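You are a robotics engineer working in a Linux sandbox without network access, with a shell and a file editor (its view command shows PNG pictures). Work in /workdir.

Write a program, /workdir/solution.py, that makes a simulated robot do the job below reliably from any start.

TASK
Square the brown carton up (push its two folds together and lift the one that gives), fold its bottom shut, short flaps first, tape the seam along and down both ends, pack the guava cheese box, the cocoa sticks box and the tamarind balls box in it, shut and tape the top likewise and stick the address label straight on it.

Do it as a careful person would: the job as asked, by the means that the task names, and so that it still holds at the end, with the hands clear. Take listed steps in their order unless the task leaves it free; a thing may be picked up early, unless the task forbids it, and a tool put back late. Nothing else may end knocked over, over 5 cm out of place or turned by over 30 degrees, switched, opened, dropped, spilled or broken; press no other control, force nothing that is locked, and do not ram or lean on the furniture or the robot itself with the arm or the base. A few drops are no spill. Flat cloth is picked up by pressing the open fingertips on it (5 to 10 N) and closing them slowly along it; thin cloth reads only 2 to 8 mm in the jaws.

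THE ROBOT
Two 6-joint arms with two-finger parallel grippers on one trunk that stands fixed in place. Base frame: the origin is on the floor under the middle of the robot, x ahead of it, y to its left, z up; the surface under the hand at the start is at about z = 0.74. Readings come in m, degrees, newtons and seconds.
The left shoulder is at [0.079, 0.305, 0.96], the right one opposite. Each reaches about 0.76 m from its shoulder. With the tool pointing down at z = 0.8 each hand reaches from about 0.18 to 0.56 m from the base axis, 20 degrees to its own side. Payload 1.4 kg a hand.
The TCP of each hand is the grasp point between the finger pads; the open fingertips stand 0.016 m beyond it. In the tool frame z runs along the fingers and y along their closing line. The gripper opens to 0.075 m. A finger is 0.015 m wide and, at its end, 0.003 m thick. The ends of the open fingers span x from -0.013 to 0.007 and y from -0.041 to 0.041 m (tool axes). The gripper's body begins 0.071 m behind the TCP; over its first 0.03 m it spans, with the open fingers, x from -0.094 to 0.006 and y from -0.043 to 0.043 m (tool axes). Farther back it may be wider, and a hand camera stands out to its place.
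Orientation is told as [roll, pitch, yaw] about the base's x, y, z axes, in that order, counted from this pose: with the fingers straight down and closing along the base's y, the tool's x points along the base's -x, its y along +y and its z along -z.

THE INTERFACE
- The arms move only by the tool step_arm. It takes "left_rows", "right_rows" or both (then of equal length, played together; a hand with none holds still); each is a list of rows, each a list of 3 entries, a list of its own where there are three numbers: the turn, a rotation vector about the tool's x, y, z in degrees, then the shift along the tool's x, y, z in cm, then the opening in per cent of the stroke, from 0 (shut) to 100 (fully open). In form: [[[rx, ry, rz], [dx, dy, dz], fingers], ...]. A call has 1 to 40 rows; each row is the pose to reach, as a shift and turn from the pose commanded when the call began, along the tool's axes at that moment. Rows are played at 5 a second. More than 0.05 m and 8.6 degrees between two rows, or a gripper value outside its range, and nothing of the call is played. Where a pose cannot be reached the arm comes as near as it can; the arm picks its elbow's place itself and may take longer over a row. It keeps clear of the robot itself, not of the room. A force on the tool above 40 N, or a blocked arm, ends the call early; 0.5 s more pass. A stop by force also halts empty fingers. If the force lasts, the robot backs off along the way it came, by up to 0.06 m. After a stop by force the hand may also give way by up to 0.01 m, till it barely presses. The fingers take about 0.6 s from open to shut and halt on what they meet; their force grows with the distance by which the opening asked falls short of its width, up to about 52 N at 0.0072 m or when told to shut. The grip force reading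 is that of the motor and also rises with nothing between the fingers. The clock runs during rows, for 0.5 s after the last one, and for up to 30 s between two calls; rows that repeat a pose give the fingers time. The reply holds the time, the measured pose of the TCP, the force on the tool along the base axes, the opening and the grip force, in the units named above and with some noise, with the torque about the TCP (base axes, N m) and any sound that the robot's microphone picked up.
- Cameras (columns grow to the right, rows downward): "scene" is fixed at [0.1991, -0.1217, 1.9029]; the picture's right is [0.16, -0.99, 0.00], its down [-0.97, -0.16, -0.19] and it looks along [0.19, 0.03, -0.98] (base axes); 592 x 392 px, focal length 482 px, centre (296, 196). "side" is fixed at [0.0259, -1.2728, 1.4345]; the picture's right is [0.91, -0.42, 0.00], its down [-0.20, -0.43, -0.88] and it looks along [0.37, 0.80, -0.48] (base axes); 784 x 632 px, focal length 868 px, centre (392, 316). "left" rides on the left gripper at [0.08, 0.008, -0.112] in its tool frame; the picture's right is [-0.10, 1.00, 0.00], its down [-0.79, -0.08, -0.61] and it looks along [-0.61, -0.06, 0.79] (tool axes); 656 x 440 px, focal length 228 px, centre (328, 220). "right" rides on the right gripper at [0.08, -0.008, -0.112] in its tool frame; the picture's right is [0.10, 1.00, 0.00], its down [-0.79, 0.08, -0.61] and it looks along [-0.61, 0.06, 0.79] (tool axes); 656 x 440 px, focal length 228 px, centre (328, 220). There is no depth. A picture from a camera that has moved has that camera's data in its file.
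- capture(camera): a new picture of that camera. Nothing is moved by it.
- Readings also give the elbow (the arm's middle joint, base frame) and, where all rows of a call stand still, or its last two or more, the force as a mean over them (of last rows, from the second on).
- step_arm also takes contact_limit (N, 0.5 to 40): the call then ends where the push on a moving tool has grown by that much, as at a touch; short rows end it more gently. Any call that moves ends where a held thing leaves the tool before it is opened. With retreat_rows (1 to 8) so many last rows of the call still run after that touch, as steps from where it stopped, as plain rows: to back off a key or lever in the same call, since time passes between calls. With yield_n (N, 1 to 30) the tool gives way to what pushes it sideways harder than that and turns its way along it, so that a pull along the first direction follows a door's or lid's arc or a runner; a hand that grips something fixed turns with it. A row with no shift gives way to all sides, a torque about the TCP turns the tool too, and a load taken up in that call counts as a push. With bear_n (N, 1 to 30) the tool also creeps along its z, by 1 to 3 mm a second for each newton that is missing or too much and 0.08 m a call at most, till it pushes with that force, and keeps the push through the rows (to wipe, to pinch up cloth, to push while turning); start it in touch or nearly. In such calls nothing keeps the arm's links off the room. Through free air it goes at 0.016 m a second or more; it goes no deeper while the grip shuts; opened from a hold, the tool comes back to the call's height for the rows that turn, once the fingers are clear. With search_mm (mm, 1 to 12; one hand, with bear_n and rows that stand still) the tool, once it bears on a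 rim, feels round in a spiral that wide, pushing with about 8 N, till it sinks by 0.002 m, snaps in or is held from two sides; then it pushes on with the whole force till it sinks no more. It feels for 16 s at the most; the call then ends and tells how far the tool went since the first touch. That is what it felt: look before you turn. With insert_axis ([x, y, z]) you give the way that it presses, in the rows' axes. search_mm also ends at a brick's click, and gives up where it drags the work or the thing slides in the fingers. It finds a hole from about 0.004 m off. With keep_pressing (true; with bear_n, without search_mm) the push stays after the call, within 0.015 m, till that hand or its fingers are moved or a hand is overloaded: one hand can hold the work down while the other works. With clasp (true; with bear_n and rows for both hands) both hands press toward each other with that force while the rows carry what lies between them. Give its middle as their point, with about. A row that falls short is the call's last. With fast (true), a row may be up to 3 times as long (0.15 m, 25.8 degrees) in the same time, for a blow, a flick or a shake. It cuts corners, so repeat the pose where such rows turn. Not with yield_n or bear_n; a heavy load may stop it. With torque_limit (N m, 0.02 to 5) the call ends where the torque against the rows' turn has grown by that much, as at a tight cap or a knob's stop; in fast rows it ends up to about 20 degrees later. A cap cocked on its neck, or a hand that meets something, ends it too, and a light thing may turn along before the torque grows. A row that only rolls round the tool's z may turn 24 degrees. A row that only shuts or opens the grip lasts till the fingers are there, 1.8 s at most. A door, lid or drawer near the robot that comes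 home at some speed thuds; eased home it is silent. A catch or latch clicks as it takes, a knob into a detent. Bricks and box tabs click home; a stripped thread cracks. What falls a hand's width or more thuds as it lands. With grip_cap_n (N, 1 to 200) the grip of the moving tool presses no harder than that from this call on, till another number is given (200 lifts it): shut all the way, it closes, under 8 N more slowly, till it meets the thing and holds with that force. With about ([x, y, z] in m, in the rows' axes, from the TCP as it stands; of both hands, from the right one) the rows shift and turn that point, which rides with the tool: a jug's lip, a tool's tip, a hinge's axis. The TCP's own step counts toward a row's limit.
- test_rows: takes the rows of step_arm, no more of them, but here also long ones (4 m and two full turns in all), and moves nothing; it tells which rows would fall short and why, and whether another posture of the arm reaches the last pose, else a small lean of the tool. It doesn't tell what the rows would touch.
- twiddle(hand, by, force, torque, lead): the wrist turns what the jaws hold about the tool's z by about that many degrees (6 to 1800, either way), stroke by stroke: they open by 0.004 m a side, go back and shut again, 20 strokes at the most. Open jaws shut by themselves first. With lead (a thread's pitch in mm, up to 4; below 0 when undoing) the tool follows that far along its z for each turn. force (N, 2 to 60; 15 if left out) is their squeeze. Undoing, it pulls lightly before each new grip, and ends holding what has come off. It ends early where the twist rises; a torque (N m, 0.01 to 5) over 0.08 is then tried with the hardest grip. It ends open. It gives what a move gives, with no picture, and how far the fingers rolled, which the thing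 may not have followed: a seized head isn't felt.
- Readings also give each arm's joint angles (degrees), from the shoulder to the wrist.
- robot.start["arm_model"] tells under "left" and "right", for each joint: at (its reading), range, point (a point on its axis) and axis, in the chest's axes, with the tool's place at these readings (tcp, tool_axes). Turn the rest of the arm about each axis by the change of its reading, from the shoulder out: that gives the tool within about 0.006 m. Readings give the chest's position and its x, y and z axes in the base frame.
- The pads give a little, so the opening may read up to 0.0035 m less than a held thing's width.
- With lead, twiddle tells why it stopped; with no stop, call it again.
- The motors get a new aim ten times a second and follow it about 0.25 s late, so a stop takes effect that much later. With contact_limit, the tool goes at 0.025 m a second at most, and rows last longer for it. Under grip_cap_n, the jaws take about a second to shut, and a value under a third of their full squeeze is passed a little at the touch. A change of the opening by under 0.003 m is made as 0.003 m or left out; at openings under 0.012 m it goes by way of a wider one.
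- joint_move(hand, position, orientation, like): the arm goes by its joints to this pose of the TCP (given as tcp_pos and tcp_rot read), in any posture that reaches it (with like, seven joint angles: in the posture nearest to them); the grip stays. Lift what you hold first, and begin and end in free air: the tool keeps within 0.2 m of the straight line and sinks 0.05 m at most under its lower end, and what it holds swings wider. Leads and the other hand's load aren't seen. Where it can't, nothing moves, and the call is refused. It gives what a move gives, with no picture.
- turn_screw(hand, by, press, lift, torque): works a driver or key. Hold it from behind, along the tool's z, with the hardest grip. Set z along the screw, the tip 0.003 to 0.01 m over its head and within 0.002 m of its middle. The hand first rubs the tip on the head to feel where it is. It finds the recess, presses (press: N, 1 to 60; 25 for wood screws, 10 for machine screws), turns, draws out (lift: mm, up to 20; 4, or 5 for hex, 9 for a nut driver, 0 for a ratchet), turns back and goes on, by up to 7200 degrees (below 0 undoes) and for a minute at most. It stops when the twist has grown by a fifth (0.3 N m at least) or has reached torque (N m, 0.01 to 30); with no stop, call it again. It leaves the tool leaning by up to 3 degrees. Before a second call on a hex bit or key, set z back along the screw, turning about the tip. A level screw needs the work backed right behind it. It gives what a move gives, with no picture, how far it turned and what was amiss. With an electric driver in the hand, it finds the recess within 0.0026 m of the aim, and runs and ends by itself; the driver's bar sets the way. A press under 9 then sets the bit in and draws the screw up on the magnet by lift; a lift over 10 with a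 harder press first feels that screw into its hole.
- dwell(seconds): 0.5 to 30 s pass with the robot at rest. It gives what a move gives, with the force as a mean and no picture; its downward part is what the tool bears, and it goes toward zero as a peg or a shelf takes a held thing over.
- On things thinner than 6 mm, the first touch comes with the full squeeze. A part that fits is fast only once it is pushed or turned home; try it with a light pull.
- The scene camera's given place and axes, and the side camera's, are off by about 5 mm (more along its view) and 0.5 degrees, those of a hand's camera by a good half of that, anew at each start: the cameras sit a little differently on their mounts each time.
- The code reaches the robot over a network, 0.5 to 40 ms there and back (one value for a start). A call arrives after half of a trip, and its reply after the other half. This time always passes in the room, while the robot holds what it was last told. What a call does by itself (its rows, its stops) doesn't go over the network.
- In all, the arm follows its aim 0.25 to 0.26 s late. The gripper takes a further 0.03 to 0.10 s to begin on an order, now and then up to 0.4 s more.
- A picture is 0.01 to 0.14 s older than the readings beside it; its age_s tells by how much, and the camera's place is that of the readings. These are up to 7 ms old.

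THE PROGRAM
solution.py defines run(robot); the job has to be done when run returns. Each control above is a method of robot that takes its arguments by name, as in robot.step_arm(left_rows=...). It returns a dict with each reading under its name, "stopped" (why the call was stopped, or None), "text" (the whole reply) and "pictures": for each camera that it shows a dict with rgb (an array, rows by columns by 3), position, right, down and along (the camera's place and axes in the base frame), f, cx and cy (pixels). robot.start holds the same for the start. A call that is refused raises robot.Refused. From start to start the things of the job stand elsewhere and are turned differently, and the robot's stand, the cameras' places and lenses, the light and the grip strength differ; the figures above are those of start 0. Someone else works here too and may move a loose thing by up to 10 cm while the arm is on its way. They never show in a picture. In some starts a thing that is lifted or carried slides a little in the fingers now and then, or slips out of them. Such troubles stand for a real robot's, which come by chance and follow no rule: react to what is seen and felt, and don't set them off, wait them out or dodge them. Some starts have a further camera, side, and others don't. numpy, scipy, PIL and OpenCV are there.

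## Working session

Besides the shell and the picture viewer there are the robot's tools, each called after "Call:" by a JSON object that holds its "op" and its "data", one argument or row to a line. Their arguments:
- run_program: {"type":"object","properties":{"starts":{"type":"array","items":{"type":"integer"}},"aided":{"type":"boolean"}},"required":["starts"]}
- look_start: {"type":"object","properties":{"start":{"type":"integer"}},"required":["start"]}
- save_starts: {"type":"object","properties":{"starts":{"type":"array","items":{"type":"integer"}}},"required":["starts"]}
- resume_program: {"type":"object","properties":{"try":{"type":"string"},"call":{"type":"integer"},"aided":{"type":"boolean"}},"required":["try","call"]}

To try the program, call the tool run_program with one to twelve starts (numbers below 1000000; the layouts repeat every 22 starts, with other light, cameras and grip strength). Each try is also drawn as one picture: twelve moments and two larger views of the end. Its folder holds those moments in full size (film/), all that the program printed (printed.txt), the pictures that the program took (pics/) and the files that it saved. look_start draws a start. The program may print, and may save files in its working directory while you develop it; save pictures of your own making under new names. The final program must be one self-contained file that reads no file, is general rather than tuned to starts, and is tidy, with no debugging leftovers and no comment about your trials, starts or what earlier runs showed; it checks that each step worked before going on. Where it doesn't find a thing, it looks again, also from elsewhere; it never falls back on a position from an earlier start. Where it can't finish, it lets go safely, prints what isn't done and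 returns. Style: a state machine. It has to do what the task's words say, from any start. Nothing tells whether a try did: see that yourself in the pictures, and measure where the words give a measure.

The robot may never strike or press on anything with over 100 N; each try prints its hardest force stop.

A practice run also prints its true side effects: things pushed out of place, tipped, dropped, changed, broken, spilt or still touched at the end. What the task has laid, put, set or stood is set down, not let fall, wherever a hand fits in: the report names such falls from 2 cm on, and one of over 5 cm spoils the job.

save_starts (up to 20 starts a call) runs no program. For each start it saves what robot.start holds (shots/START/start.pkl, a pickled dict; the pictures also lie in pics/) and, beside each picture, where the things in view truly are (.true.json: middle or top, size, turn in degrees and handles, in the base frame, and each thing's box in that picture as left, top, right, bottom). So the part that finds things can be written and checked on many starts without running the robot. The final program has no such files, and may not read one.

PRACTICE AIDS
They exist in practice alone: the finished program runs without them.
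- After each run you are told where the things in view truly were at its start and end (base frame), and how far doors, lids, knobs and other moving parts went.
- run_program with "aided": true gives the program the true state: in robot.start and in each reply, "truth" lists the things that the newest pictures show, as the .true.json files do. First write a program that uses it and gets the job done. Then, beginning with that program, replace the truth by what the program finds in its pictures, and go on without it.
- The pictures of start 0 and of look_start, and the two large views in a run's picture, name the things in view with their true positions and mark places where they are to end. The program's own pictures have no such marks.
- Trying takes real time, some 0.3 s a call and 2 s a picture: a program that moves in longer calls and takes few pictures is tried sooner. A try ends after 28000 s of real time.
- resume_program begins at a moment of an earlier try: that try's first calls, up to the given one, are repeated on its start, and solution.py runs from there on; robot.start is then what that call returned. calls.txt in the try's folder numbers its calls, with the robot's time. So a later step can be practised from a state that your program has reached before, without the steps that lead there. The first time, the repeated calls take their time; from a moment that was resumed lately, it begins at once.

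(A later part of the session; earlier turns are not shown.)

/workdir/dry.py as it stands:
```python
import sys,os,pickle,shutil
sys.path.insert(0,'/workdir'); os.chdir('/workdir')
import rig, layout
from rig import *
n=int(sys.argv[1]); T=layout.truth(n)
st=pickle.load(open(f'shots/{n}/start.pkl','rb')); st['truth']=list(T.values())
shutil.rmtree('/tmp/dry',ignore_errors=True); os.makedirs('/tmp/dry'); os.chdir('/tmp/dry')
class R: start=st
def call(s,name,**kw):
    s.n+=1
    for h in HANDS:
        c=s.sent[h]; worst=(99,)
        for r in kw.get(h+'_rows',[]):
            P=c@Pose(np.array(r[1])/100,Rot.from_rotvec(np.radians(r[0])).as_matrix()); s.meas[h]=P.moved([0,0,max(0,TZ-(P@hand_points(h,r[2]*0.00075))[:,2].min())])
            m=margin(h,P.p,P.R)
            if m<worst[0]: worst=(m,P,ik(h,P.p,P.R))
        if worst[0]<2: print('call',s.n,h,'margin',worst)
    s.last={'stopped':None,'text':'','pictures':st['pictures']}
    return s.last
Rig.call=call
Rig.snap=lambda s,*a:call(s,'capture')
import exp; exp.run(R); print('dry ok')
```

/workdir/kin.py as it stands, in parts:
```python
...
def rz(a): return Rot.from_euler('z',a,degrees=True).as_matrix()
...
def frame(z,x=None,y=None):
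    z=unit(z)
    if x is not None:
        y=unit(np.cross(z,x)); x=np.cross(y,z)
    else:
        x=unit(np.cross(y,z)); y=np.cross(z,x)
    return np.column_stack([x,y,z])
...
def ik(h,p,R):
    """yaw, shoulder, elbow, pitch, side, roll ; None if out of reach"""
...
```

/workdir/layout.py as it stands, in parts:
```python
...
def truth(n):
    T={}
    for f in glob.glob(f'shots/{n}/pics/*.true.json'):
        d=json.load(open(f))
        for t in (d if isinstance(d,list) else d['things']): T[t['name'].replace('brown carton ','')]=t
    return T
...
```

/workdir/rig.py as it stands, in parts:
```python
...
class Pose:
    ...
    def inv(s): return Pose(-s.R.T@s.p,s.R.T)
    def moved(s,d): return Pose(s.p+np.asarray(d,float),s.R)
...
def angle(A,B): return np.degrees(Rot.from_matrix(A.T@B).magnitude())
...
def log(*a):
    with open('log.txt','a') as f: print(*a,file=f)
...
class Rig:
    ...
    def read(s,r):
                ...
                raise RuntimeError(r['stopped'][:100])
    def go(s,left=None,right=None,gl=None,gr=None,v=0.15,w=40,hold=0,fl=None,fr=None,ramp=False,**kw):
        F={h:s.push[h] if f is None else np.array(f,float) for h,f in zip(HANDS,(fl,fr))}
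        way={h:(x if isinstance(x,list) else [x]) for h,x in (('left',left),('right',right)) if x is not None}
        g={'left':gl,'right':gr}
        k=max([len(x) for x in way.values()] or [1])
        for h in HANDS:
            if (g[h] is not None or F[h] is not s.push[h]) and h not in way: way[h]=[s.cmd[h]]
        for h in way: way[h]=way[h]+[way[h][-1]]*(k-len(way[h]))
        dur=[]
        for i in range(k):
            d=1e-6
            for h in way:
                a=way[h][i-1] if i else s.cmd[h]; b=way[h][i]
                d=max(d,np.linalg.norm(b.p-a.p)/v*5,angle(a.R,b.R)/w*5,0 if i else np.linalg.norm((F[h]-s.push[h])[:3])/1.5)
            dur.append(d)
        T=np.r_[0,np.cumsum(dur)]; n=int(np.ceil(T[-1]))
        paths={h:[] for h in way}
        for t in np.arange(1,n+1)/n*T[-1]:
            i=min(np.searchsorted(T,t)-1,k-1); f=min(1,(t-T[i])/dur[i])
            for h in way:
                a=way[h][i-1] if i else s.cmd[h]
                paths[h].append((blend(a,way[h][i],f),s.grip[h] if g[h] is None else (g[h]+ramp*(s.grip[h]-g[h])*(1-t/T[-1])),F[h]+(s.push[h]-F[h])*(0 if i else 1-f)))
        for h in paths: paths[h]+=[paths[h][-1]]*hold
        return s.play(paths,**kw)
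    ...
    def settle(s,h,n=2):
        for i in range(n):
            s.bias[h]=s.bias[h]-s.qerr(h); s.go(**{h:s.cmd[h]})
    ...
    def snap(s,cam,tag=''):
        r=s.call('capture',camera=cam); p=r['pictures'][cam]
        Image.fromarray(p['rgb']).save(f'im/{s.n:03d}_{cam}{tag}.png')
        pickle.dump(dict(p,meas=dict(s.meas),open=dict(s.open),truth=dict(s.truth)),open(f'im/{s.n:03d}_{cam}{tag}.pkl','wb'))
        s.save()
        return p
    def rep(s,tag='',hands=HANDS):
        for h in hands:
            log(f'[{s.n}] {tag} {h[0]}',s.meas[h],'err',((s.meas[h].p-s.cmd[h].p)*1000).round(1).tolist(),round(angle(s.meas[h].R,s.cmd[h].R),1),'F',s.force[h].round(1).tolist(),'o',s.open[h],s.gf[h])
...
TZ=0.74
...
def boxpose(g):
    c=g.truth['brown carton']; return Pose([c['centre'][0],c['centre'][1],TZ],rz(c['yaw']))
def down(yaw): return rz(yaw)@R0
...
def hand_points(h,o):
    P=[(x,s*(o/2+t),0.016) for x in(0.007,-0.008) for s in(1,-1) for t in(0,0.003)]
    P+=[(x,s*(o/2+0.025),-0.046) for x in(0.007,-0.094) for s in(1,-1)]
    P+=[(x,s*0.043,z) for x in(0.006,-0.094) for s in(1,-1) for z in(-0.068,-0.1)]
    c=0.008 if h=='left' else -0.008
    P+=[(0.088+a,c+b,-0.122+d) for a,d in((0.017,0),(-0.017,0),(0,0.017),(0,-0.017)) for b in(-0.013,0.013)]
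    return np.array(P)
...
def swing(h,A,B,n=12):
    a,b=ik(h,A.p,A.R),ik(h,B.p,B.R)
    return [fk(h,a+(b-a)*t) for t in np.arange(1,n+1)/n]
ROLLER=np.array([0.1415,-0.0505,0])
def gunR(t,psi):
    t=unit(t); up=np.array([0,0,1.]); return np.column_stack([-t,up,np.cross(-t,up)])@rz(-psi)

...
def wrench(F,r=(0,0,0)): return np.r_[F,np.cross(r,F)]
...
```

View /workdir/tmp/a.png

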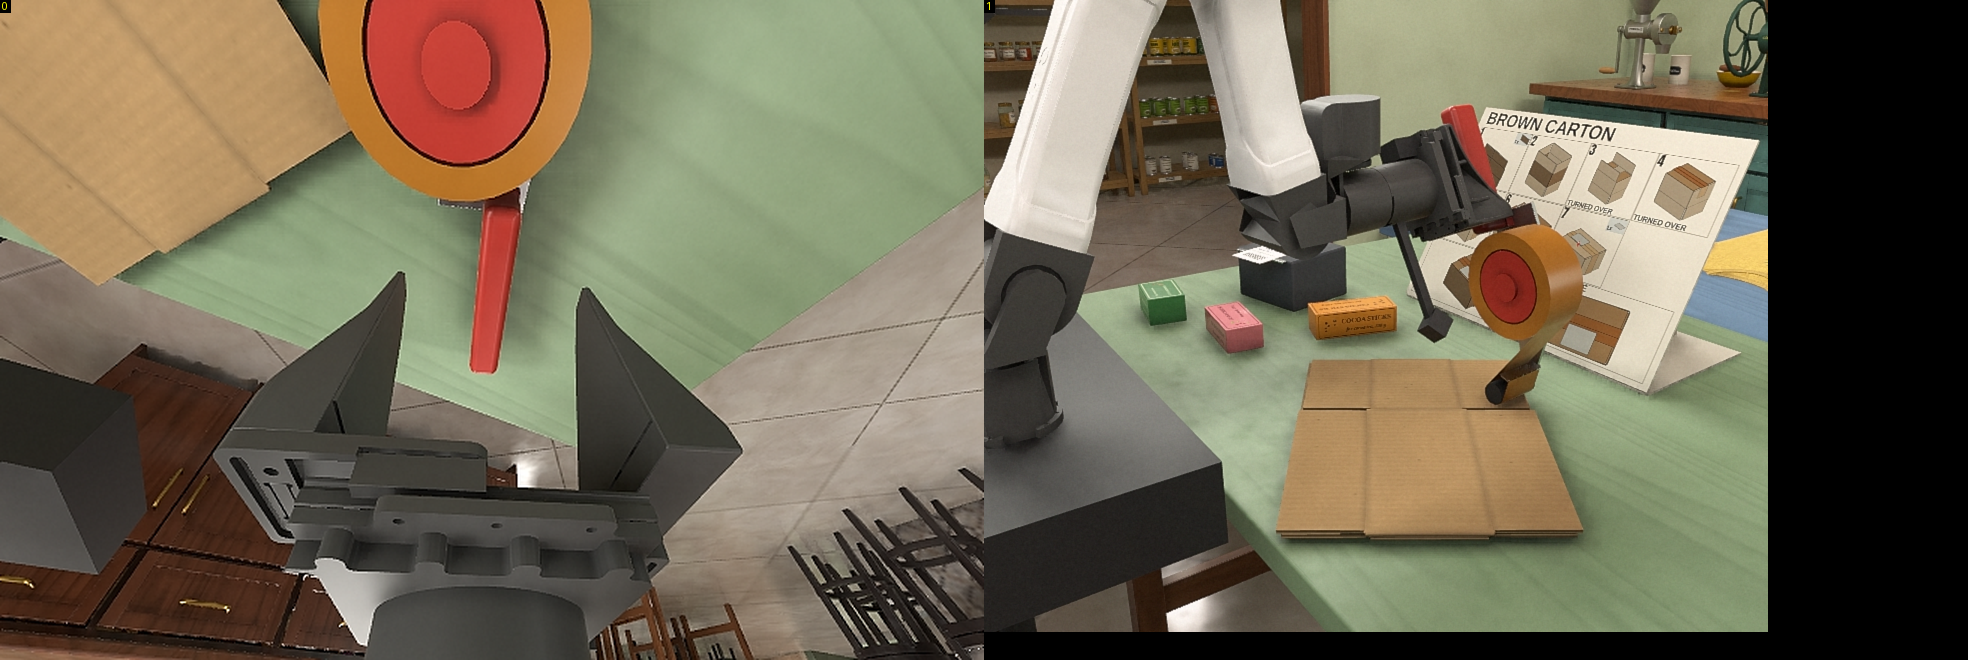

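```bash
cd /workdir; cat runs/020_start21/log.txt | cut -c1-200; python3 - <<'E'
from rig import *
import glob
H=Pose([-0.04,-0.017,-0.005],frame([0,0,-1],x=[1,0,0]))
d=pickle.load(open('runs/019_start21/st/8.pkl','rb')); print(d['cmd'],d['mem'],d['truth']['brown carton'])
c=d['truth']['brown carton']; B=Pose([*c['centre'][:2],TZ],rz(c['yaw']))
for f in sorted(glob.glob('runs/020_start21/im/*.pkl')):
    p=pickle.load(open(f,'rb')); print(f[-12:],(B.inv()@(p['meas']['right']@H.inv()@ROLLER)).round(3),[k for k in p['truth'] if 'tape' in k])
print([t for k,t in p['truth'].items() if 'tape' in k])
for psi in(15,30,45,65,90,120):
  for y in(0.03,-0.06):
    R=gunR(-B.R[:,1],psi); G=Pose(B@[-0.035,y,0.022]-R@ROLLER,R)@H; print(psi,y,ik('right',G.p,G.R).round(),(G@hand_points('right',0.02))[:,2].min().round(3))
E
```

```text
[12] free r [0.5358, -0.2745, 1.0305] [-91.1, -65.1, 96.6] err [0.4, -1.1, 1.8] 0.5 F [-3.1, 0.4, -5.4] o 0.0218 52.9
   roller [ 0.5368 -0.3206  0.8517] [-0.2  0.  -0.  -0.5  0.1  0.1] [0.459, -0.255, 0.742] [('red tape gun', [0.529, -0.304, 0.998], [0.307, 0.125, 0.058])]
{'left': array([0., 0., 0., 0., 0., 0.]), 'right': array([-0.38780072, -0.00550253, -0.7590923 , -4.03537078,  0.52456805,
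       -1.59356918])}
[14] above r [0.5378, -0.2744, 0.9603] [-89.8, -65.1, 95.5] err [2.4, -1.0, 1.6] 0.1 F [-0.3, 0.5, -0.7] o 0.0218 52.7
   roller [ 0.5371 -0.3207  0.7816] [-0.2 -0.1 -0.7  0.9  0.2  0.1] [0.459, -0.255, 0.742] [('red tape gun', [0.531, -0.304, 0.928], [0.307, 0.125, 0.058])]
[16] down r [0.5406, -0.2748, 0.9444] [-97.5, -64.2, 102.4] err [5.2, -1.4, 15.7] 3.3 F [1.0, 0.9, 3.8] o 0.0218 53.2
   roller [ 0.5504 -0.3223  0.7663] [-0.2 -0.1 -0.8 -2.4  0.2 -0.6] [0.459, -0.255, 0.742] [('red tape gun', [0.536, -0.305, 0.913], [0.307, 0.125, 0.058])]
[18] down r [0.542, -0.2749, 0.9431] [-103.8, -62.7, 108.1] err [6.6, -1.5, 29.4] 6.5 F [-3.1, -0.2, 5.8] o 0.0218 52.9
   roller [ 0.5615 -0.3246  0.7663] [-0.2 -0.3 -0.9 -5.1  0.3 -1.5] [0.459, -0.255, 0.742] [('red tape gun', [0.539, -0.305, 0.913], [0.307, 0.125, 0.058])]
[20] draw r [0.5392, -0.2462, 0.9424] [-103.2, -62.3, 107.6] err [6.8, -2.7, 28.7] 6.4 F [-3.9, -1.5, 3.2] o 0.0218 53.5
   roller [ 0.5583 -0.2973  0.766 ] [-0.5 -0.3 -0.8 -5.   0.7 -2.6] [0.459, -0.255, 0.742] [('red tape gun', [0.537, -0.279, 0.912], [0.307, 0.125, 0.058])]
[22] draw r [0.5347, -0.2048, 0.9418] [-103.9, -63.0, 108.5] err [6.3, -1.1, 28.1] 6.4 F [0.9, -1.0, 2.6] o 0.0218 53.4
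   roller [ 0.5543 -0.2534  0.7648] [-0.4 -0.  -0.7 -5.7  0.9 -2.6] [0.459, -0.255, 0.742] [('red tape gun', [0.532, -0.238, 0.912], [0.307, 0.125, 0.058])]
[24] draw r [0.5297, -0.1556, 0.9409] [-102.9, -63.9, 107.3] err [6.3, -1.6, 27.2] 5.7 F [-1.6, -3.0, 1.1] o 0.0218 52.9
   roller [ 0.5469 -0.2021  0.7631] [-0.5 -0.4 -0.6 -5.   0.5 -2.6] [0.459, -0.255, 0.742] [('red tape gun', [0.526, -0.188, 0.91], [0.307, 0.125, 0.058])]
[26] up r [0.5268, -0.1544, 0.9823] [-92.1, -64.7, 97.7] err [3.4, -0.4, 3.6] 0.9 F [1.2, -0.8, -7.7] o 0.0218 52.5
   roller [ 0.5294 -0.2016  0.8038] [-0.3  0.4 -0.5 -0.9  0.4 -0.6] [0.459, -0.255, 0.742] [('red tape gun', [0.52, -0.187, 0.95], [0.307, 0.125, 0.058])]
{'left': [0.2934, 0.4127, 1.014] [0.5, 0.0, 0.2], 'right': [0.5259, -0.259, 1.0406] [-90.0, -50.0, 95.7]} {} {'name': 'brown carton', 'centre': [0.459, -0.255, 0.742], 'size': [0.21, 0.101, 0.004], 'yaw': -124.0, 'tilt': 0, 'foot_top_z': [0.74, 0.743]}
012_side.pkl [0.011 0.101 0.112] ['red tape gun']
014_side.pkl [0.011 0.102 0.042] ['red tape gun']
016_side.pkl [0.005 0.113 0.026] ['red tape gun']
018_side.pkl [0.    0.124 0.026] ['red tape gun']
020_side.pkl [-0.02   0.106  0.026] ['red tape gun']
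022_side.pkl [-0.055  0.078  0.025] ['red tape gun']
024_side.pkl [-0.093  0.043  0.023] ['red tape gun']
026_side.pkl [-0.084  0.028  0.064] ['red tape gun']
[{'name': 'red tape gun', 'centre': [0.52, -0.187, 0.95], 'size': [0.307, 0.125, 0.058], 'yaw': -89.0, 'tilt': 88, 'foot_top_z': [0.784, 1.116], 'handles': [[0.518, -0.131, 1.027]]}]
15 0.03 [  13.   70.  162. -143.   43.  -75.] 0.798
15 -0.06 [  41.   86.  168. -164.   15.  -75.] 0.798
30 0.03 [   6.   46.  166. -121.   50.  -60.] 0.825
30 -0.06 [  29.   62.  176. -149.   27.  -60.] 0.825
45 0.03 [ -0.  27. 161. -97.  56. -45.] 0.836
45 -0.06 [  17.   28.  176. -114.   39.  -45.] 0.836
65 0.03 [ -8.  21. 146. -77.  64. -25.] 0.843
65 -0.06 [  3.  11. 164. -85.  53. -25.] 0.843
90 0.03 [-14.  32. 123. -65.  70.  -0.] 0.838
90 -0.06 [ -8.  20. 144. -74.  64.  -0.] 0.838
120 0.03 [-18.  55.  91. -56.  74.  30.] 0.801
120 -0.06 [-15.  43. 118. -71.  71.  30.] 0.801
```

```bash
cd /workdir; cat >> rig.py <<'E'
GH=Pose([-0.04,-0.017,-0.005],frame([0,0,-1],x=[1,0,0]))
def gunpose(g):
    t=g.truth['red tape gun']; return Pose(t['centre'],rz(t['yaw']))
def gun_at(p,t,psi,H=GH):
    R=gunR(t,psi); return Pose(np.asarray(p)-R@ROLLER,R)@H
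def take_gun(g):
    g.go(right=swing('right',g.cmd['right'],Pose([0.36,-0.52,0.98],down(-10))),gr=100); g.snap('right')
    G=gunpose(g); log(g.truth['red tape gun'])
    P=G@GH; need=abs(ik('right',P.p,P.R)[5])-108
    if need>0:
        N=G@Pose([-0.07,-0.017,-0.005],down(0))
        g.go(right=[N.moved([0,0,0.06]),N],v=0.1); g.go(gr=0)
        c=G@[0.04,0,0]; T=Pose(c,rz(need))@Pose(-c,np.eye(3))
        g.go(right=(T@N).moved([0,0,0.002]),v=0.08); g.go(gr=100); g.go(right=g.cmd['right'].moved([0,0,0.12])); g.snap('right'); G=gunpose(g); P=G@GH
    g.go(right=swing('right',g.cmd['right'],P.moved([0,0,0.08])))
    g.go(right=P,v=0.08); g.go(gr=0,hold=1)
    g.load['right']=(3.5,GH.inv()@[0.03,0,0])
    g.go(right=P.moved([0,0,0.2]))
E
cat > exp.py <<'E'
from rig import *
def run(robot):
    g=Rig(robot)
    B=boxpose(g); take_gun(g); t=-B.R[:,1]
    at=lambda y,z,psi:gun_at(B@[-0.035,y,0.022+z],t,psi)
    g.go(right=swing('right',g.cmd['right'],at(0,0.06,45))); g.settle('right')
    for psi,f in((45,5),(25,12),(80,12)):
        P=at(0,0.0,psi); W=wrench([0,0,-f],P.R@(GH.inv()@ROLLER))
        g.go(right=[at(0,0.04,psi),P],v=0.08); g.go(fr=W); g.rep('press',['right'])
        g.go(right=at(-0.09,0,psi),v=0.04); g.rep('drawn',['right']); log(B.inv()@(g.meas['right']@GH.inv()@ROLLER))
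        g.snap('side')
        g.go(fr=np.zeros(6)); g.go(right=at(-0.09,0.05,psi),v=0.05); g.snap('scene'); log(list(g.truth))
E
python3 -c "
import pickle
for n in (16,20): print(pickle.load(open(f'shots/{n}/start.pkl','rb'))['pictures'].keys())"
```

```text
dict_keys(['scene', 'right', 'left', 'side'])
dict_keys(['scene', 'right', 'left', 'side'])
```

Call:
{"op": "run_program", "data": {
  "starts": [16],
  "aided": true
}}

```text
start 16: the program ran to its end; ended at 21 s after 12 calls; force stops 0; side effects: parcel gun is still touched; picture: runs/030_start16/film.png
truly, at the start (base frame, m): guava cheese box middle [0.27, 0.143, 0.756], turned 119.0 degrees; brown carton inside top [0.491, -0.139, 0.813], turned -172.0 degrees; cocoa sticks box middle [0.549, 0.016, 0.758], turned 34.0 degrees; tamarind balls box middle [0.315, -0.01, 0.759], turned -165.0 degrees; address label middle [0.493, 0.14, 0.815], turned -90.0 degrees; brown carton back wall middle [0.359, -0.203, 0.751], turned to 178.0 degrees (shut 90.0, open 0.0); brown carton right wall middle [0.324, -0.208, 0.744], turned to 2.0 degrees (shut 90.0, open 0.0); brown carton back top flap middle [0.371, -0.289, 0.751], turned to 0.0 degrees (shut 90.0, open 0.0); brown carton right top flap middle [0.336, -0.29, 0.744], turned to -0.0 degrees (shut 90.0, open 0.0); brown carton back bottom flap middle [0.347, -0.118, 0.751], turned to 0.0 degrees (shut 90.0, open 0.0); brown carton right bottom flap middle [0.312, -0.127, 0.744], turned to -0.0 degrees (shut 90.0, open 0.0); brown carton front top flap middle [0.509, -0.269, 0.742], turned to 0.0 degrees (shut 90.0, open 0.0); brown carton front bottom flap middle [0.485, -0.098, 0.742], turned to 0.0 degrees (shut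 90.0, open 0.0); brown carton left wall middle [0.532, -0.179, 0.748], turned to 2.0 degrees (shut 90.0, open 0.0); brown carton left top flap middle [0.544, -0.26, 0.748], turned to 0.0 degrees (shut 90.0, open 0.0); brown carton left bottom flap middle [0.52, -0.097, 0.748], turned to 0.0 degrees (shut 90.0, open 0.0)
truly, at the end (base frame, m): guava cheese box middle [0.27, 0.143, 0.756], turned 119.0 degrees; brown carton inside top [0.491, -0.139, 0.813], turned -172.0 degrees; cocoa sticks box middle [0.549, 0.016, 0.758], turned 34.0 degrees; tamarind balls box middle [0.315, -0.01, 0.759], turned -165.0 degrees; address label middle [0.493, 0.14, 0.815], turned -90.0 degrees; red tape gun middle [0.458, -0.564, 0.971], turned 27.0 degrees; brown carton back bottom flap middle [0.347, -0.118, 0.751], turned to 0.0 degrees (shut 90.0, open 0.0); brown carton right bottom flap middle [0.312, -0.127, 0.744], turned to -0.0 degrees (shut 90.0, open 0.0); label feeder middle [0.531, 0.14, 0.777], turned -90.0 degrees; brown carton back top flap middle [0.371, -0.289, 0.751], turned to 0.0 degrees (shut 90.0, open 0.0); brown carton right top flap middle [0.336, -0.29, 0.744], turned to -0.0 degrees (shut 90.0, open 0.0); brown carton front top flap middle [0.509, -0.269, 0.742], turned to 0.0 degrees (shut 90.0, open 0.0); brown carton front bottom flap middle [0.485, -0.098, 0.742], turned to 0.0 degrees (shut 90.0, open 0.0); brown carton back wall middle [0.359, -0.203, 0.751], turned to 178.0 degrees (shut 90.0, open 0.0); brown carton right wall middle [0.324, -0.208, 0.744], turned to 2.0 degrees (shut 90.0, open 0.0); brown carton left top flap middle [0.544, -0.26, 0.748], turned to 0.0 degrees (shut 90.0, open 0.0)
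truly, parts that move: brown carton back wall turns from 90 (shut) to 0 (open) degrees: 178 at the start, 178 to 178 on the way, 178 at the end; brown carton right wall turns from 90 (shut) to 0 (open) degrees: 2 at the start, 2 to 2 on the way, 2 at the end; brown carton back top flap turns from 90 (shut) to 0 (open) degrees: 0 at the start, 0 to 0 on the way, 0 at the end; brown carton right top flap turns from 90 (shut) to 0 (open) degrees: -0 at the start, -0 to -0 on the way, -0 at the end; brown carton back bottom flap turns from 90 (shut) to 0 (open) degrees: 0 at the start, 0 to 0 on the way, 0 at the end; brown carton right bottom flap turns from 90 (shut) to 0 (open) degrees: -0 at the start, -0 to -0 on the way, -0 at the end; brown carton front top flap turns from 90 (shut) to 0 (open) degrees: 0 at the start, 0 to 0 on the way, 0 at the end; brown carton front bottom flap turns from 90 (shut) to 0 (open) degrees: 0 at the start, 0 to 0 on the way, 0 at the end
```

```bash
cd /workdir; ./L 3 0.8
```

```text
runs/030_start16
{'name': 'red tape gun', 'centre': [0.454, -0.546, 0.769], 'size': [0.307, 0.125, 0.058], 'yaw': 10.0, 'tilt': 0, 'foot_top_z': [0.74, 0.798], 'handles': [[0.365, -0.579, 0.769]]}
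   ! 12 ['right hand out of reach, approached as far as the arm can: row 7 (row 7: joint 4 at its end (1 is at the shoulder); short by 0.007 m and 0.0 degrees)']
    ~~~~~~~^^^^^^^
  File "/workdir/exp.py", line 4, in run
    B=boxpose(g); take_gun(g); t=-B.R[:,1]
                  ~~~~~~~~^^^
  File "/workdir/rig.py", line 215, in take_gun
    g.go(right=P.moved([0,0,0.2]))
    ~~~~^^^^^^^^^^^^^^^^^^^^^^^^^^
RuntimeError: reach
```

```bash
cd /workdir; sed -i 's/g.go(right=P.moved(\[0,0,0.2\]))/g.go(right=P.moved([0,0,0.12]))/' rig.py; sed -i "s/g=Rig(robot)/g=Rig(robot,('030_start16',12))/; s/take_gun(g); //" exp.py
```

```text
(no output)
```

Call:
{"op": "resume_program", "data": {
  "try": "030_start16",
  "call": 12,
  "aided": true
}}

```text
start 16: the program ran to its end; ended at 21 s after 1 calls; force stops 0; side effects: parcel gun is still touched; picture: runs/031_start16/film.png
truly, at the start (base frame, m): guava cheese box middle [0.27, 0.143, 0.756], turned 119.0 degrees; brown carton inside top [0.491, -0.139, 0.813], turned -172.0 degrees; cocoa sticks box middle [0.549, 0.016, 0.758], turned 34.0 degrees; tamarind balls box middle [0.315, -0.01, 0.759], turned -165.0 degrees; address label middle [0.493, 0.14, 0.815], turned -90.0 degrees; brown carton back wall middle [0.359, -0.203, 0.751], turned to 178.0 degrees (shut 90.0, open 0.0); brown carton right wall middle [0.324, -0.208, 0.744], turned to 2.0 degrees (shut 90.0, open 0.0); brown carton back top flap middle [0.371, -0.289, 0.751], turned to 0.0 degrees (shut 90.0, open 0.0); brown carton right top flap middle [0.336, -0.29, 0.744], turned to -0.0 degrees (shut 90.0, open 0.0); brown carton back bottom flap middle [0.347, -0.118, 0.751], turned to 0.0 degrees (shut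 90.0, open 0.0); brown carton right bottom flap middle [0.312, -0.127, 0.744], turned to -0.0 degrees (shut 90.0, open 0.0); brown carton front top flap middle [0.509, -0.269, 0.742], turned to 0.0 degrees (shut 90.0, open 0.0); brown carton front bottom flap middle [0.485, -0.098, 0.742], turned to 0.0 degrees (shut 90.0, open 0.0); brown carton left wall middle [0.532, -0.179, 0.748], turned to 2.0 degrees (shut 90.0, open 0.0); brown carton left top flap middle [0.544, -0.26, 0.748], turned to 0.0 degrees (shut 90.0, open 0.0); brown carton left bottom flap middle [0.52, -0.097, 0.748], turned to 0.0 degrees (shut 90.0, open 0.0)
truly, at the end (base frame, m): guava cheese box middle [0.27, 0.143, 0.756], turned 119.0 degrees; brown carton inside top [0.491, -0.139, 0.813], turned -172.0 degrees; cocoa sticks box middle [0.549, 0.016, 0.758], turned 34.0 degrees; tamarind balls box middle [0.315, -0.01, 0.759], turned -165.0 degrees; address label middle [0.493, 0.14, 0.815], turned -90.0 degrees; red tape gun middle [0.458, -0.565, 0.972], turned 27.0 degrees; brown carton back bottom flap middle [0.347, -0.118, 0.751], turned to 0.0 degrees (shut 90.0, open 0.0); brown carton right bottom flap middle [0.312, -0.127, 0.744], turned to -0.0 degrees (shut 90.0, open 0.0); label feeder middle [0.531, 0.14, 0.777], turned -90.0 degrees; brown carton back top flap middle [0.371, -0.289, 0.751], turned to 0.0 degrees (shut 90.0, open 0.0); brown carton right top flap middle [0.336, -0.29, 0.744], turned to -0.0 degrees (shut 90.0, open 0.0); brown carton front top flap middle [0.509, -0.269, 0.742], turned to 0.0 degrees (shut 90.0, open 0.0); brown carton front bottom flap middle [0.485, -0.098, 0.742], turned to 0.0 degrees (shut 90.0, open 0.0); brown carton back wall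 middle [0.359, -0.203, 0.751], turned to 178.0 degrees (shut 90.0, open 0.0); brown carton right wall middle [0.324, -0.208, 0.744], turned to 2.0 degrees (shut 90.0, open 0.0); brown carton left top flap middle [0.544, -0.26, 0.748], turned to 0.0 degrees (shut 90.0, open 0.0)
truly, parts that move: brown carton back wall turns from 90 (shut) to 0 (open) degrees: 178 at the start, 178 to 178 on the way, 178 at the end; brown carton right wall turns from 90 (shut) to 0 (open) degrees: 2 at the start, 2 to 2 on the way, 2 at the end; brown carton back top flap turns from 90 (shut) to 0 (open) degrees: 0 at the start, 0 to 0 on the way, 0 at the end; brown carton right top flap turns from 90 (shut) to 0 (open) degrees: -0 at the start, -0 to -0 on the way, -0 at the end; brown carton back bottom flap turns from 90 (shut) to 0 (open) degrees: 0 at the start, 0 to 0 on the way, 0 at the end; brown carton right bottom flap turns from 90 (shut) to 0 (open) degrees: -0 at the start, -0 to -0 on the way, -0 at the end; brown carton front top flap turns from 90 (shut) to 0 (open) degrees: 0 at the start, 0 to 0 on the way, 0 at the end; brown carton front bottom flap turns from 90 (shut) to 0 (open) degrees: 0 at the start, 0 to 0 on the way, 0 at the end
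```

```bash
cd /workdir; ./L 3 0.8
```

```text
runs/031_start16
    ~~~~~~~^^^^^^^
  File "/workdir/exp.py", line 6, in run
    g.go(right=swing('right',g.cmd['right'],at(0,0.06,45))); g.settle('right')
    ~~~~^^^^^^^^^^^^^^^^^^^^^^^^^^^^^^^^^^^^^^^^^^^^^^^^^^^
  File "/workdir/rig.py", line 99, in go
    return s.play(paths,**kw)
           ~~~~~~^^^^^^^^^^^^
Refused: row 1 steps farther than a row can; nothing moved
Traceback (most recent call last):
  File "/workdir/mont.py", line 18, in <module>
    mont(sys.argv[4:],sys.argv[1],int(sys.argv[2]),float(sys.argv[3]))
    ~~~~^^^^^^^^^^^^^^^^^^^^^^^^^^^^^^^^^^^^^^^^^^^^^^^^^^^^^^^^^^^^^^
  File "/workdir/mont.py", line 4, in mont
    ims=[Image.open(f).convert('RGB') if isinstance(f,str) else f for f in files]
         ~~~~~~~~~~^^^
FileNotFoundError: [Errno 2] No such file or directory: 'runs/031_start16/im/*.png'
```

View /workdir/tmp/a.png

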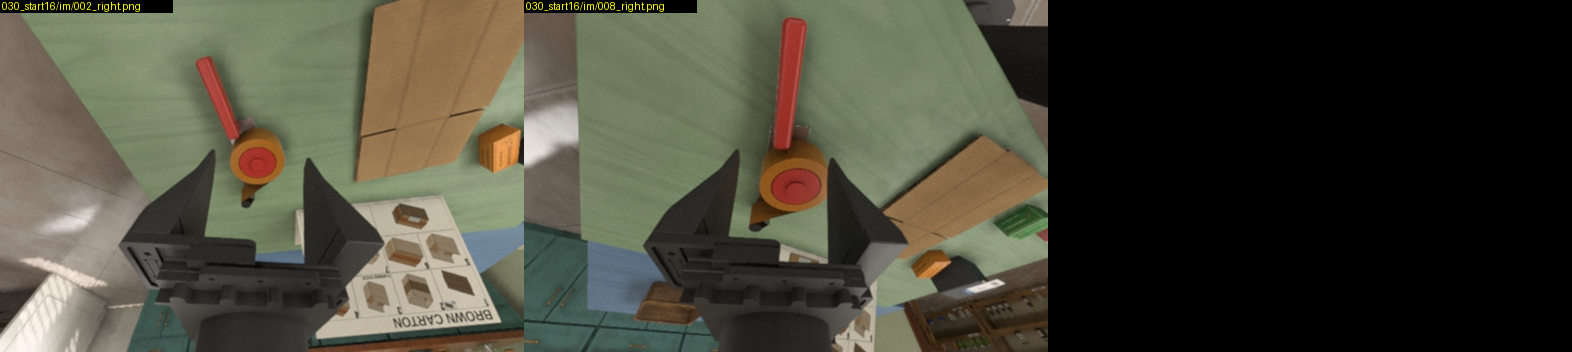

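```bash
cd /workdir; python3 - <<'E'
s=open('dry.py').read()
s=s.replace("c=s.sent[h]; worst=(99,)","c=prev=s.sent[h]; worst=(99,)")
s=s.replace("            m=margin","            if np.linalg.norm(P.p-prev.p)>0.05 or angle(P.R,prev.R)>8.6: print('step too long',s.n,h)\n            prev=P\n            m=margin")
open('dry.py','w').write(s)
s=open('rig.py').read()
s=s.replace("v=0.15,w=40","v=0.15,w=35")
open('rig.py','w').write(s)
E
sed -i "s/'030_start16',12/'030_start16',11/; s/B=boxpose(g); /B=boxpose(g); g.load['right']=(3.5,GH.inv()@[0.03,0,0]); g.go(right=g.cmd['right'].moved([0,0,0.12])); /" exp.py; python3 dry.py 16
```

```text
dry ok
```

Call:
{"op": "resume_program", "data": {
  "try": "030_start16",
  "call": 11,
  "aided": true
}}

```text
start 16: the program ran to its end; ended at 37 s after 10 calls; force stops 0; side effects: parcel gun is still touched; picture: runs/032_start16/film.png
truly, at the start (base frame, m): guava cheese box middle [0.27, 0.143, 0.756], turned 119.0 degrees; brown carton inside top [0.491, -0.139, 0.813], turned -172.0 degrees; cocoa sticks box middle [0.549, 0.016, 0.758], turned 34.0 degrees; tamarind balls box middle [0.315, -0.01, 0.759], turned -165.0 degrees; address label middle [0.493, 0.14, 0.815], turned -90.0 degrees; brown carton back wall middle [0.359, -0.203, 0.751], turned to 178.0 degrees (shut 90.0, open 0.0); brown carton right wall middle [0.324, -0.208, 0.744], turned to 2.0 degrees (shut 90.0, open 0.0); brown carton back top flap middle [0.371, -0.289, 0.751], turned to 0.0 degrees (shut 90.0, open 0.0); brown carton right top flap middle [0.336, -0.29, 0.744], turned to -0.0 degrees (shut 90.0, open 0.0); brown carton back bottom flap middle [0.347, -0.118, 0.751], turned to 0.0 degrees (shut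 90.0, open 0.0); brown carton right bottom flap middle [0.312, -0.127, 0.744], turned to -0.0 degrees (shut 90.0, open 0.0); brown carton front top flap middle [0.509, -0.269, 0.742], turned to 0.0 degrees (shut 90.0, open 0.0); brown carton front bottom flap middle [0.485, -0.098, 0.742], turned to 0.0 degrees (shut 90.0, open 0.0); brown carton left wall middle [0.532, -0.179, 0.748], turned to 2.0 degrees (shut 90.0, open 0.0); brown carton left top flap middle [0.544, -0.26, 0.748], turned to 0.0 degrees (shut 90.0, open 0.0); brown carton left bottom flap middle [0.52, -0.097, 0.748], turned to 0.0 degrees (shut 90.0, open 0.0)
truly, at the end (base frame, m): guava cheese box middle [0.27, 0.143, 0.756], turned 119.0 degrees; brown carton inside top [0.491, -0.139, 0.814], turned -172.0 degrees; cocoa sticks box middle [0.549, 0.016, 0.758], turned 34.0 degrees; tamarind balls box middle [0.315, -0.01, 0.759], turned -165.0 degrees; address label middle [0.493, 0.14, 0.815], turned -90.0 degrees; red tape gun middle [0.516, -0.026, 0.905], turned -87.0 degrees; label feeder middle [0.531, 0.14, 0.777], turned -90.0 degrees; brown carton left bottom flap middle [0.52, -0.096, 0.748], turned to 0.4 degrees (shut 90.0, open 0.0); brown carton front bottom flap middle [0.485, -0.098, 0.742], turned to -0.0 degrees (shut 90.0, open 0.0); brown carton left wall middle [0.532, -0.178, 0.748], turned to 2.0 degrees (shut 90.0, open 0.0); brown carton back bottom flap middle [0.346, -0.118, 0.751], turned to 0.0 degrees (shut 90.0, open 0.0); brown carton right bottom flap middle [0.312, -0.127, 0.744], turned to -0.0 degrees (shut 90.0, open 0.0); brown carton back wall middle [0.359, -0.203, 0.751], turned to 178.0 degrees (shut 90.0, open 0.0); brown carton left top flap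 middle [0.544, -0.26, 0.748], turned to 0.3 degrees (shut 90.0, open 0.0); brown carton front top flap middle [0.509, -0.269, 0.742], turned to 0.0 degrees (shut 90.0, open 0.0); brown carton right wall middle [0.324, -0.208, 0.744], turned to 2.0 degrees (shut 90.0, open 0.0)
truly, parts that move: brown carton back wall turns from 90 (shut) to 0 (open) degrees: 178 at the start, 178 to 178 on the way, 178 at the end; brown carton right wall turns from 90 (shut) to 0 (open) degrees: 2 at the start, 2 to 2 on the way, 2 at the end; brown carton back top flap turns from 90 (shut) to 0 (open) degrees: 0 at the start, 0 to 0 on the way, 0 at the end; brown carton right top flap turns from 90 (shut) to 0 (open) degrees: -0 at the start, -0 to -0 on the way, -0 at the end; brown carton back bottom flap turns from 90 (shut) to 0 (open) degrees: 0 at the start, 0 to 0 on the way, 0 at the end; brown carton right bottom flap turns from 90 (shut) to 0 (open) degrees: -0 at the start, -0 to -0 on the way, -0 at the end; brown carton front top flap turns from 90 (shut) to 0 (open) degrees: 0 at the start, 0 to 0 on the way, 0 at the end; brown carton front bottom flap turns from 90 (shut) to 0 (open) degrees: 0 at the start, 0 to 0 on the way, -0 at the end
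```

```bash
cd /workdir; W=130 ./L 3 0.8
```

```text
runs/032_start16
[17] press r [0.5192, -0.0769, 0.9097] [-90.1, -43.4, 98.2] err [-2.8, -2.6, -4.3] 1.6 F [1.2, 1.7, 4.0] o 0.022 51.2
[18] drawn r [0.5064, 0.0096, 0.9061] [-89.3, -41.7, 96.9] err [-3.1, -5.2, -7.9] 3.4 F [-1.9, -4.6, 6.1] o 0.022 51.1
[-0.02860042 -0.07676534  0.02039579]
   ! 21 ['right hand out of reach, approached as far as the arm can: row 2 (row 2: the arm would meet the other arm; short by 0.01
    ~~~~~~~^^^^^^^
  File "/workdir/exp.py", line 12, in run
    g.go(fr=np.zeros(6)); g.go(right=at(-0.09,0.05,psi),v=0.05); g.snap('scene'); log(list(g.truth))
                          ~~~~^^^^^^^^^^^^^^^^^^^^^^^^^^^^^^^^^
  File "/workdir/rig.py", line 99, in go
    return s.play(paths,**kw)
           ~~~~~~^^^^^^^^^^^^
RuntimeError: reach
```

View /workdir/tmp/a.png

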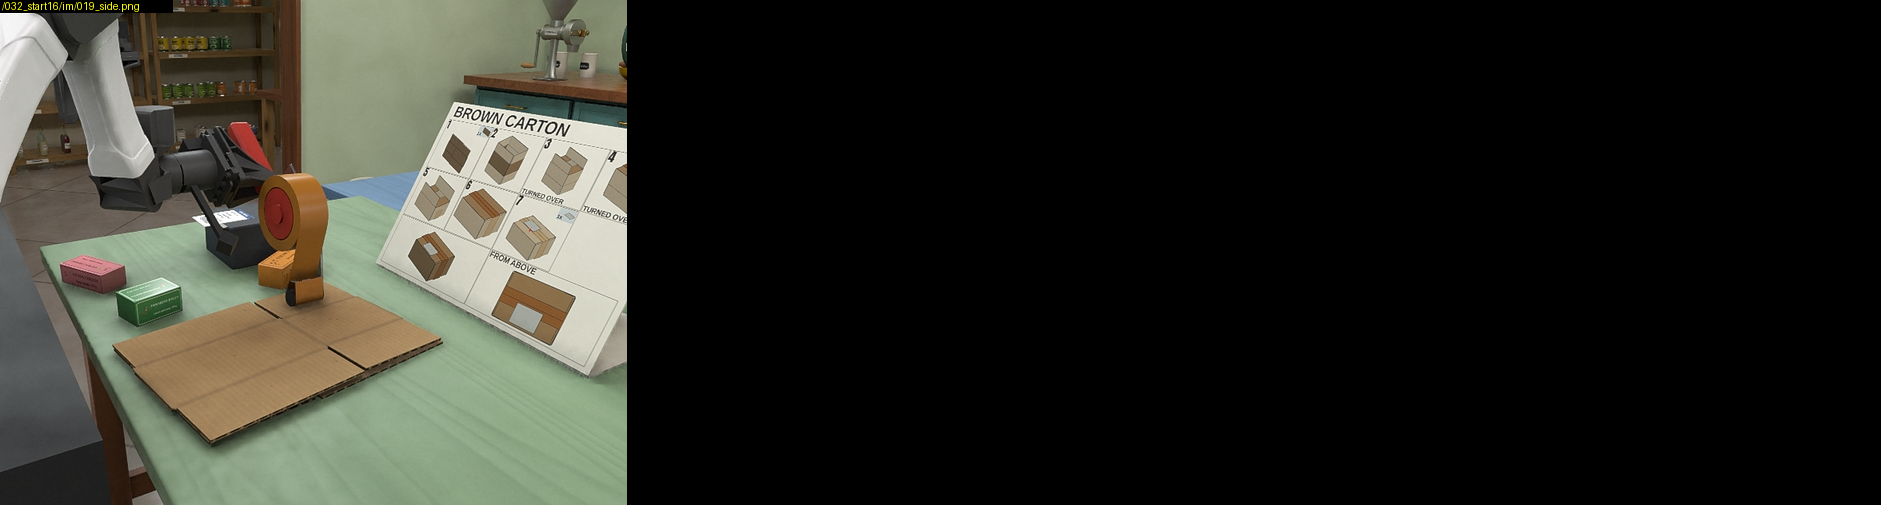

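```bash
cd /workdir; cat > exp.py <<'E'
from rig import *
def run(robot):
    g=Rig(robot,('032_start16',19))
    B=boxpose(g); t=-B.R[:,1]
    at=lambda y,z,psi:gun_at(B@[-0.035,y,0.022+z],t,psi)
    g.go(left=Pose([0.3,0.45,1.0],down(20))); g.go(fr=np.zeros(6)); g.go(right=at(-0.09,0.05,45))
    for psi,f in((20,12),(80,14),(112,12)):
        P=at(0,0.0,psi); W=wrench([0,0,-f],P.R@(GH.inv()@ROLLER))
        g.go(right=[at(0,0.04,psi),P],v=0.08); g.go(fr=W); g.rep('press',['right'])
        g.go(right=at(-0.08,0,psi),v=0.04); g.rep('drawn',['right']); log(B.inv()@(g.meas['right']@GH.inv()@ROLLER))
        g.snap('side')
        g.go(fr=np.zeros(6)); g.go(right=at(-0.08,0.05,psi),v=0.05)
    g.snap('side')
E
python3 dry.py 16
```

```text
dry ok
```

Call:
{"op": "resume_program", "data": {
  "try": "032_start16",
  "call": 19,
  "aided": true
}}

```text
start 16: the program ran to its end; ended at 77 s after 22 calls; force stops 0; side effects: parcel gun is still touched; picture: runs/033_start16/film.png
truly, at the start (base frame, m): guava cheese box middle [0.27, 0.143, 0.756], turned 119.0 degrees; brown carton inside top [0.491, -0.139, 0.813], turned -172.0 degrees; cocoa sticks box middle [0.549, 0.016, 0.758], turned 34.0 degrees; tamarind balls box middle [0.315, -0.01, 0.759], turned -165.0 degrees; address label middle [0.493, 0.14, 0.815], turned -90.0 degrees; brown carton back wall middle [0.359, -0.203, 0.751], turned to 178.0 degrees (shut 90.0, open 0.0); brown carton right wall middle [0.324, -0.208, 0.744], turned to 2.0 degrees (shut 90.0, open 0.0); brown carton back top flap middle [0.371, -0.289, 0.751], turned to 0.0 degrees (shut 90.0, open 0.0); brown carton right top flap middle [0.336, -0.29, 0.744], turned to -0.0 degrees (shut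 90.0, open 0.0); brown carton back bottom flap middle [0.347, -0.118, 0.751], turned to 0.0 degrees (shut 90.0, open 0.0); brown carton right bottom flap middle [0.312, -0.127, 0.744], turned to -0.0 degrees (shut 90.0, open 0.0); brown carton front top flap middle [0.509, -0.269, 0.742], turned to 0.0 degrees (shut 90.0, open 0.0); brown carton front bottom flap middle [0.485, -0.098, 0.742], turned to 0.0 degrees (shut 90.0, open 0.0); brown carton left wall middle [0.532, -0.179, 0.748], turned to 2.0 degrees (shut 90.0, open 0.0); brown carton left top flap middle [0.544, -0.26, 0.748], turned to 0.0 degrees (shut 90.0, open 0.0); brown carton left bottom flap middle [0.52, -0.097, 0.748], turned to 0.0 degrees (shut 90.0, open 0.0)
truly, at the end (base frame, m): guava cheese box middle [0.27, 0.143, 0.756], turned 119.0 degrees; brown carton inside top [0.491, -0.139, 0.814], turned -172.0 degrees; cocoa sticks box middle [0.549, 0.016, 0.758], turned 34.0 degrees; tamarind balls box middle [0.315, -0.01, 0.759], turned -165.0 degrees; address label middle [0.497, 0.142, 0.815], turned -92.0 degrees; red tape gun middle [0.53, -0.205, 0.929], turned 124.0 degrees; brown carton left wall middle [0.532, -0.178, 0.748], turned to 2.0 degrees (shut 90.0, open 0.0); brown carton left top flap middle [0.544, -0.26, 0.748], turned to 0.2 degrees (shut 90.0, open 0.0); brown carton front top flap middle [0.509, -0.269, 0.742], turned to 0.0 degrees (shut 90.0, open 0.0); brown carton left bottom flap middle [0.52, -0.096, 0.748], turned to 0.4 degrees (shut 90.0, open 0.0); brown carton front bottom flap middle [0.485, -0.098, 0.742], turned to -0.0 degrees (shut 90.0, open 0.0); brown carton back wall middle [0.359, -0.203, 0.751], turned to 178.0 degrees (shut 90.0,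 open 0.0); brown carton back top flap middle [0.371, -0.289, 0.751], turned to 0.0 degrees (shut 90.0, open 0.0); leaflet middle [0.799, -0.23, 0.873], turned -90.0 degrees; brown carton back bottom flap middle [0.346, -0.118, 0.751], turned to 0.0 degrees (shut 90.0, open 0.0); brown carton right wall middle [0.324, -0.208, 0.744], turned to 2.0 degrees (shut 90.0, open 0.0)
truly, parts that move: brown carton back wall turns from 90 (shut) to 0 (open) degrees: 178 at the start, 178 to 178 on the way, 178 at the end; brown carton right wall turns from 90 (shut) to 0 (open) degrees: 2 at the start, 2 to 2 on the way, 2 at the end; brown carton back top flap turns from 90 (shut) to 0 (open) degrees: 0 at the start, 0 to 0 on the way, 0 at the end; brown carton right top flap turns from 90 (shut) to 0 (open) degrees: -0 at the start, -0 to -0 on the way, -0 at the end; brown carton back bottom flap turns from 90 (shut) to 0 (open) degrees: 0 at the start, 0 to 0 on the way, 0 at the end; brown carton right bottom flap turns from 90 (shut) to 0 (open) degrees: -0 at the start, -0 to -0 on the way, -0 at the end; brown carton front top flap turns from 90 (shut) to 0 (open) degrees: 0 at the start, 0 to 0 on the way, 0 at the end; brown carton front bottom flap turns from 90 (shut) to 0 (open) degrees: 0 at the start, 0 to 0.1 on the way, -0 at the end
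```

```bash
cd /workdir; W=130 ./L 2 0.8
```

```text
runs/033_start16
[24] press r [0.5068, -0.0259, 0.8299] [-87.3, -16.3, 97.9] err [-7.7, -6.0, -25.7] 4.6 F [1.4, 0.2, 5.9] o 0.023 51.2
[25] drawn r [0.4965, 0.0415, 0.8267] [-87.4, -16.1, 94.9] err [-6.8, -17.8, -28.9] 5.2 F [-1.5, -5.0, 11.0] o 0.0238 50.8
[-0.01531238 -0.05781492  0.00443234]
[30] press r [0.5283, -0.183, 0.9304] [-91.2, -79.2, 99.0] err [-8.5, -4.1, -16.2] 0.8 F [-0.1, 0.8, 20.9] o 0.022 50.6
[31] drawn r [0.5196, -0.1126, 0.9299] [-90.7, -74.2, 97.1] err [-6.1, -12.9, -16.7] 6.0 F [-0.3, -3.0, 20.7] o 0.022 50.7
[-0.02731902 -0.04951558  0.00612009]
[36] press r [0.539, -0.2783, 0.8946] [84.3, -65.4, -78.5] err [-11.4, -2.8, -23.1] 3.9 F [2.3, -1.1, 9.8] o 0.023 50.3
[37] drawn r [0.5276, -0.1994, 0.8873] [81.4, -64.1, -75.2] err [-11.7, -3.1, -30.4] 5.3 F [-0.9, -2.9, 15.4] o 0.0238 51.0
[-0.0150903  -0.08848512 -0.00117482]
```

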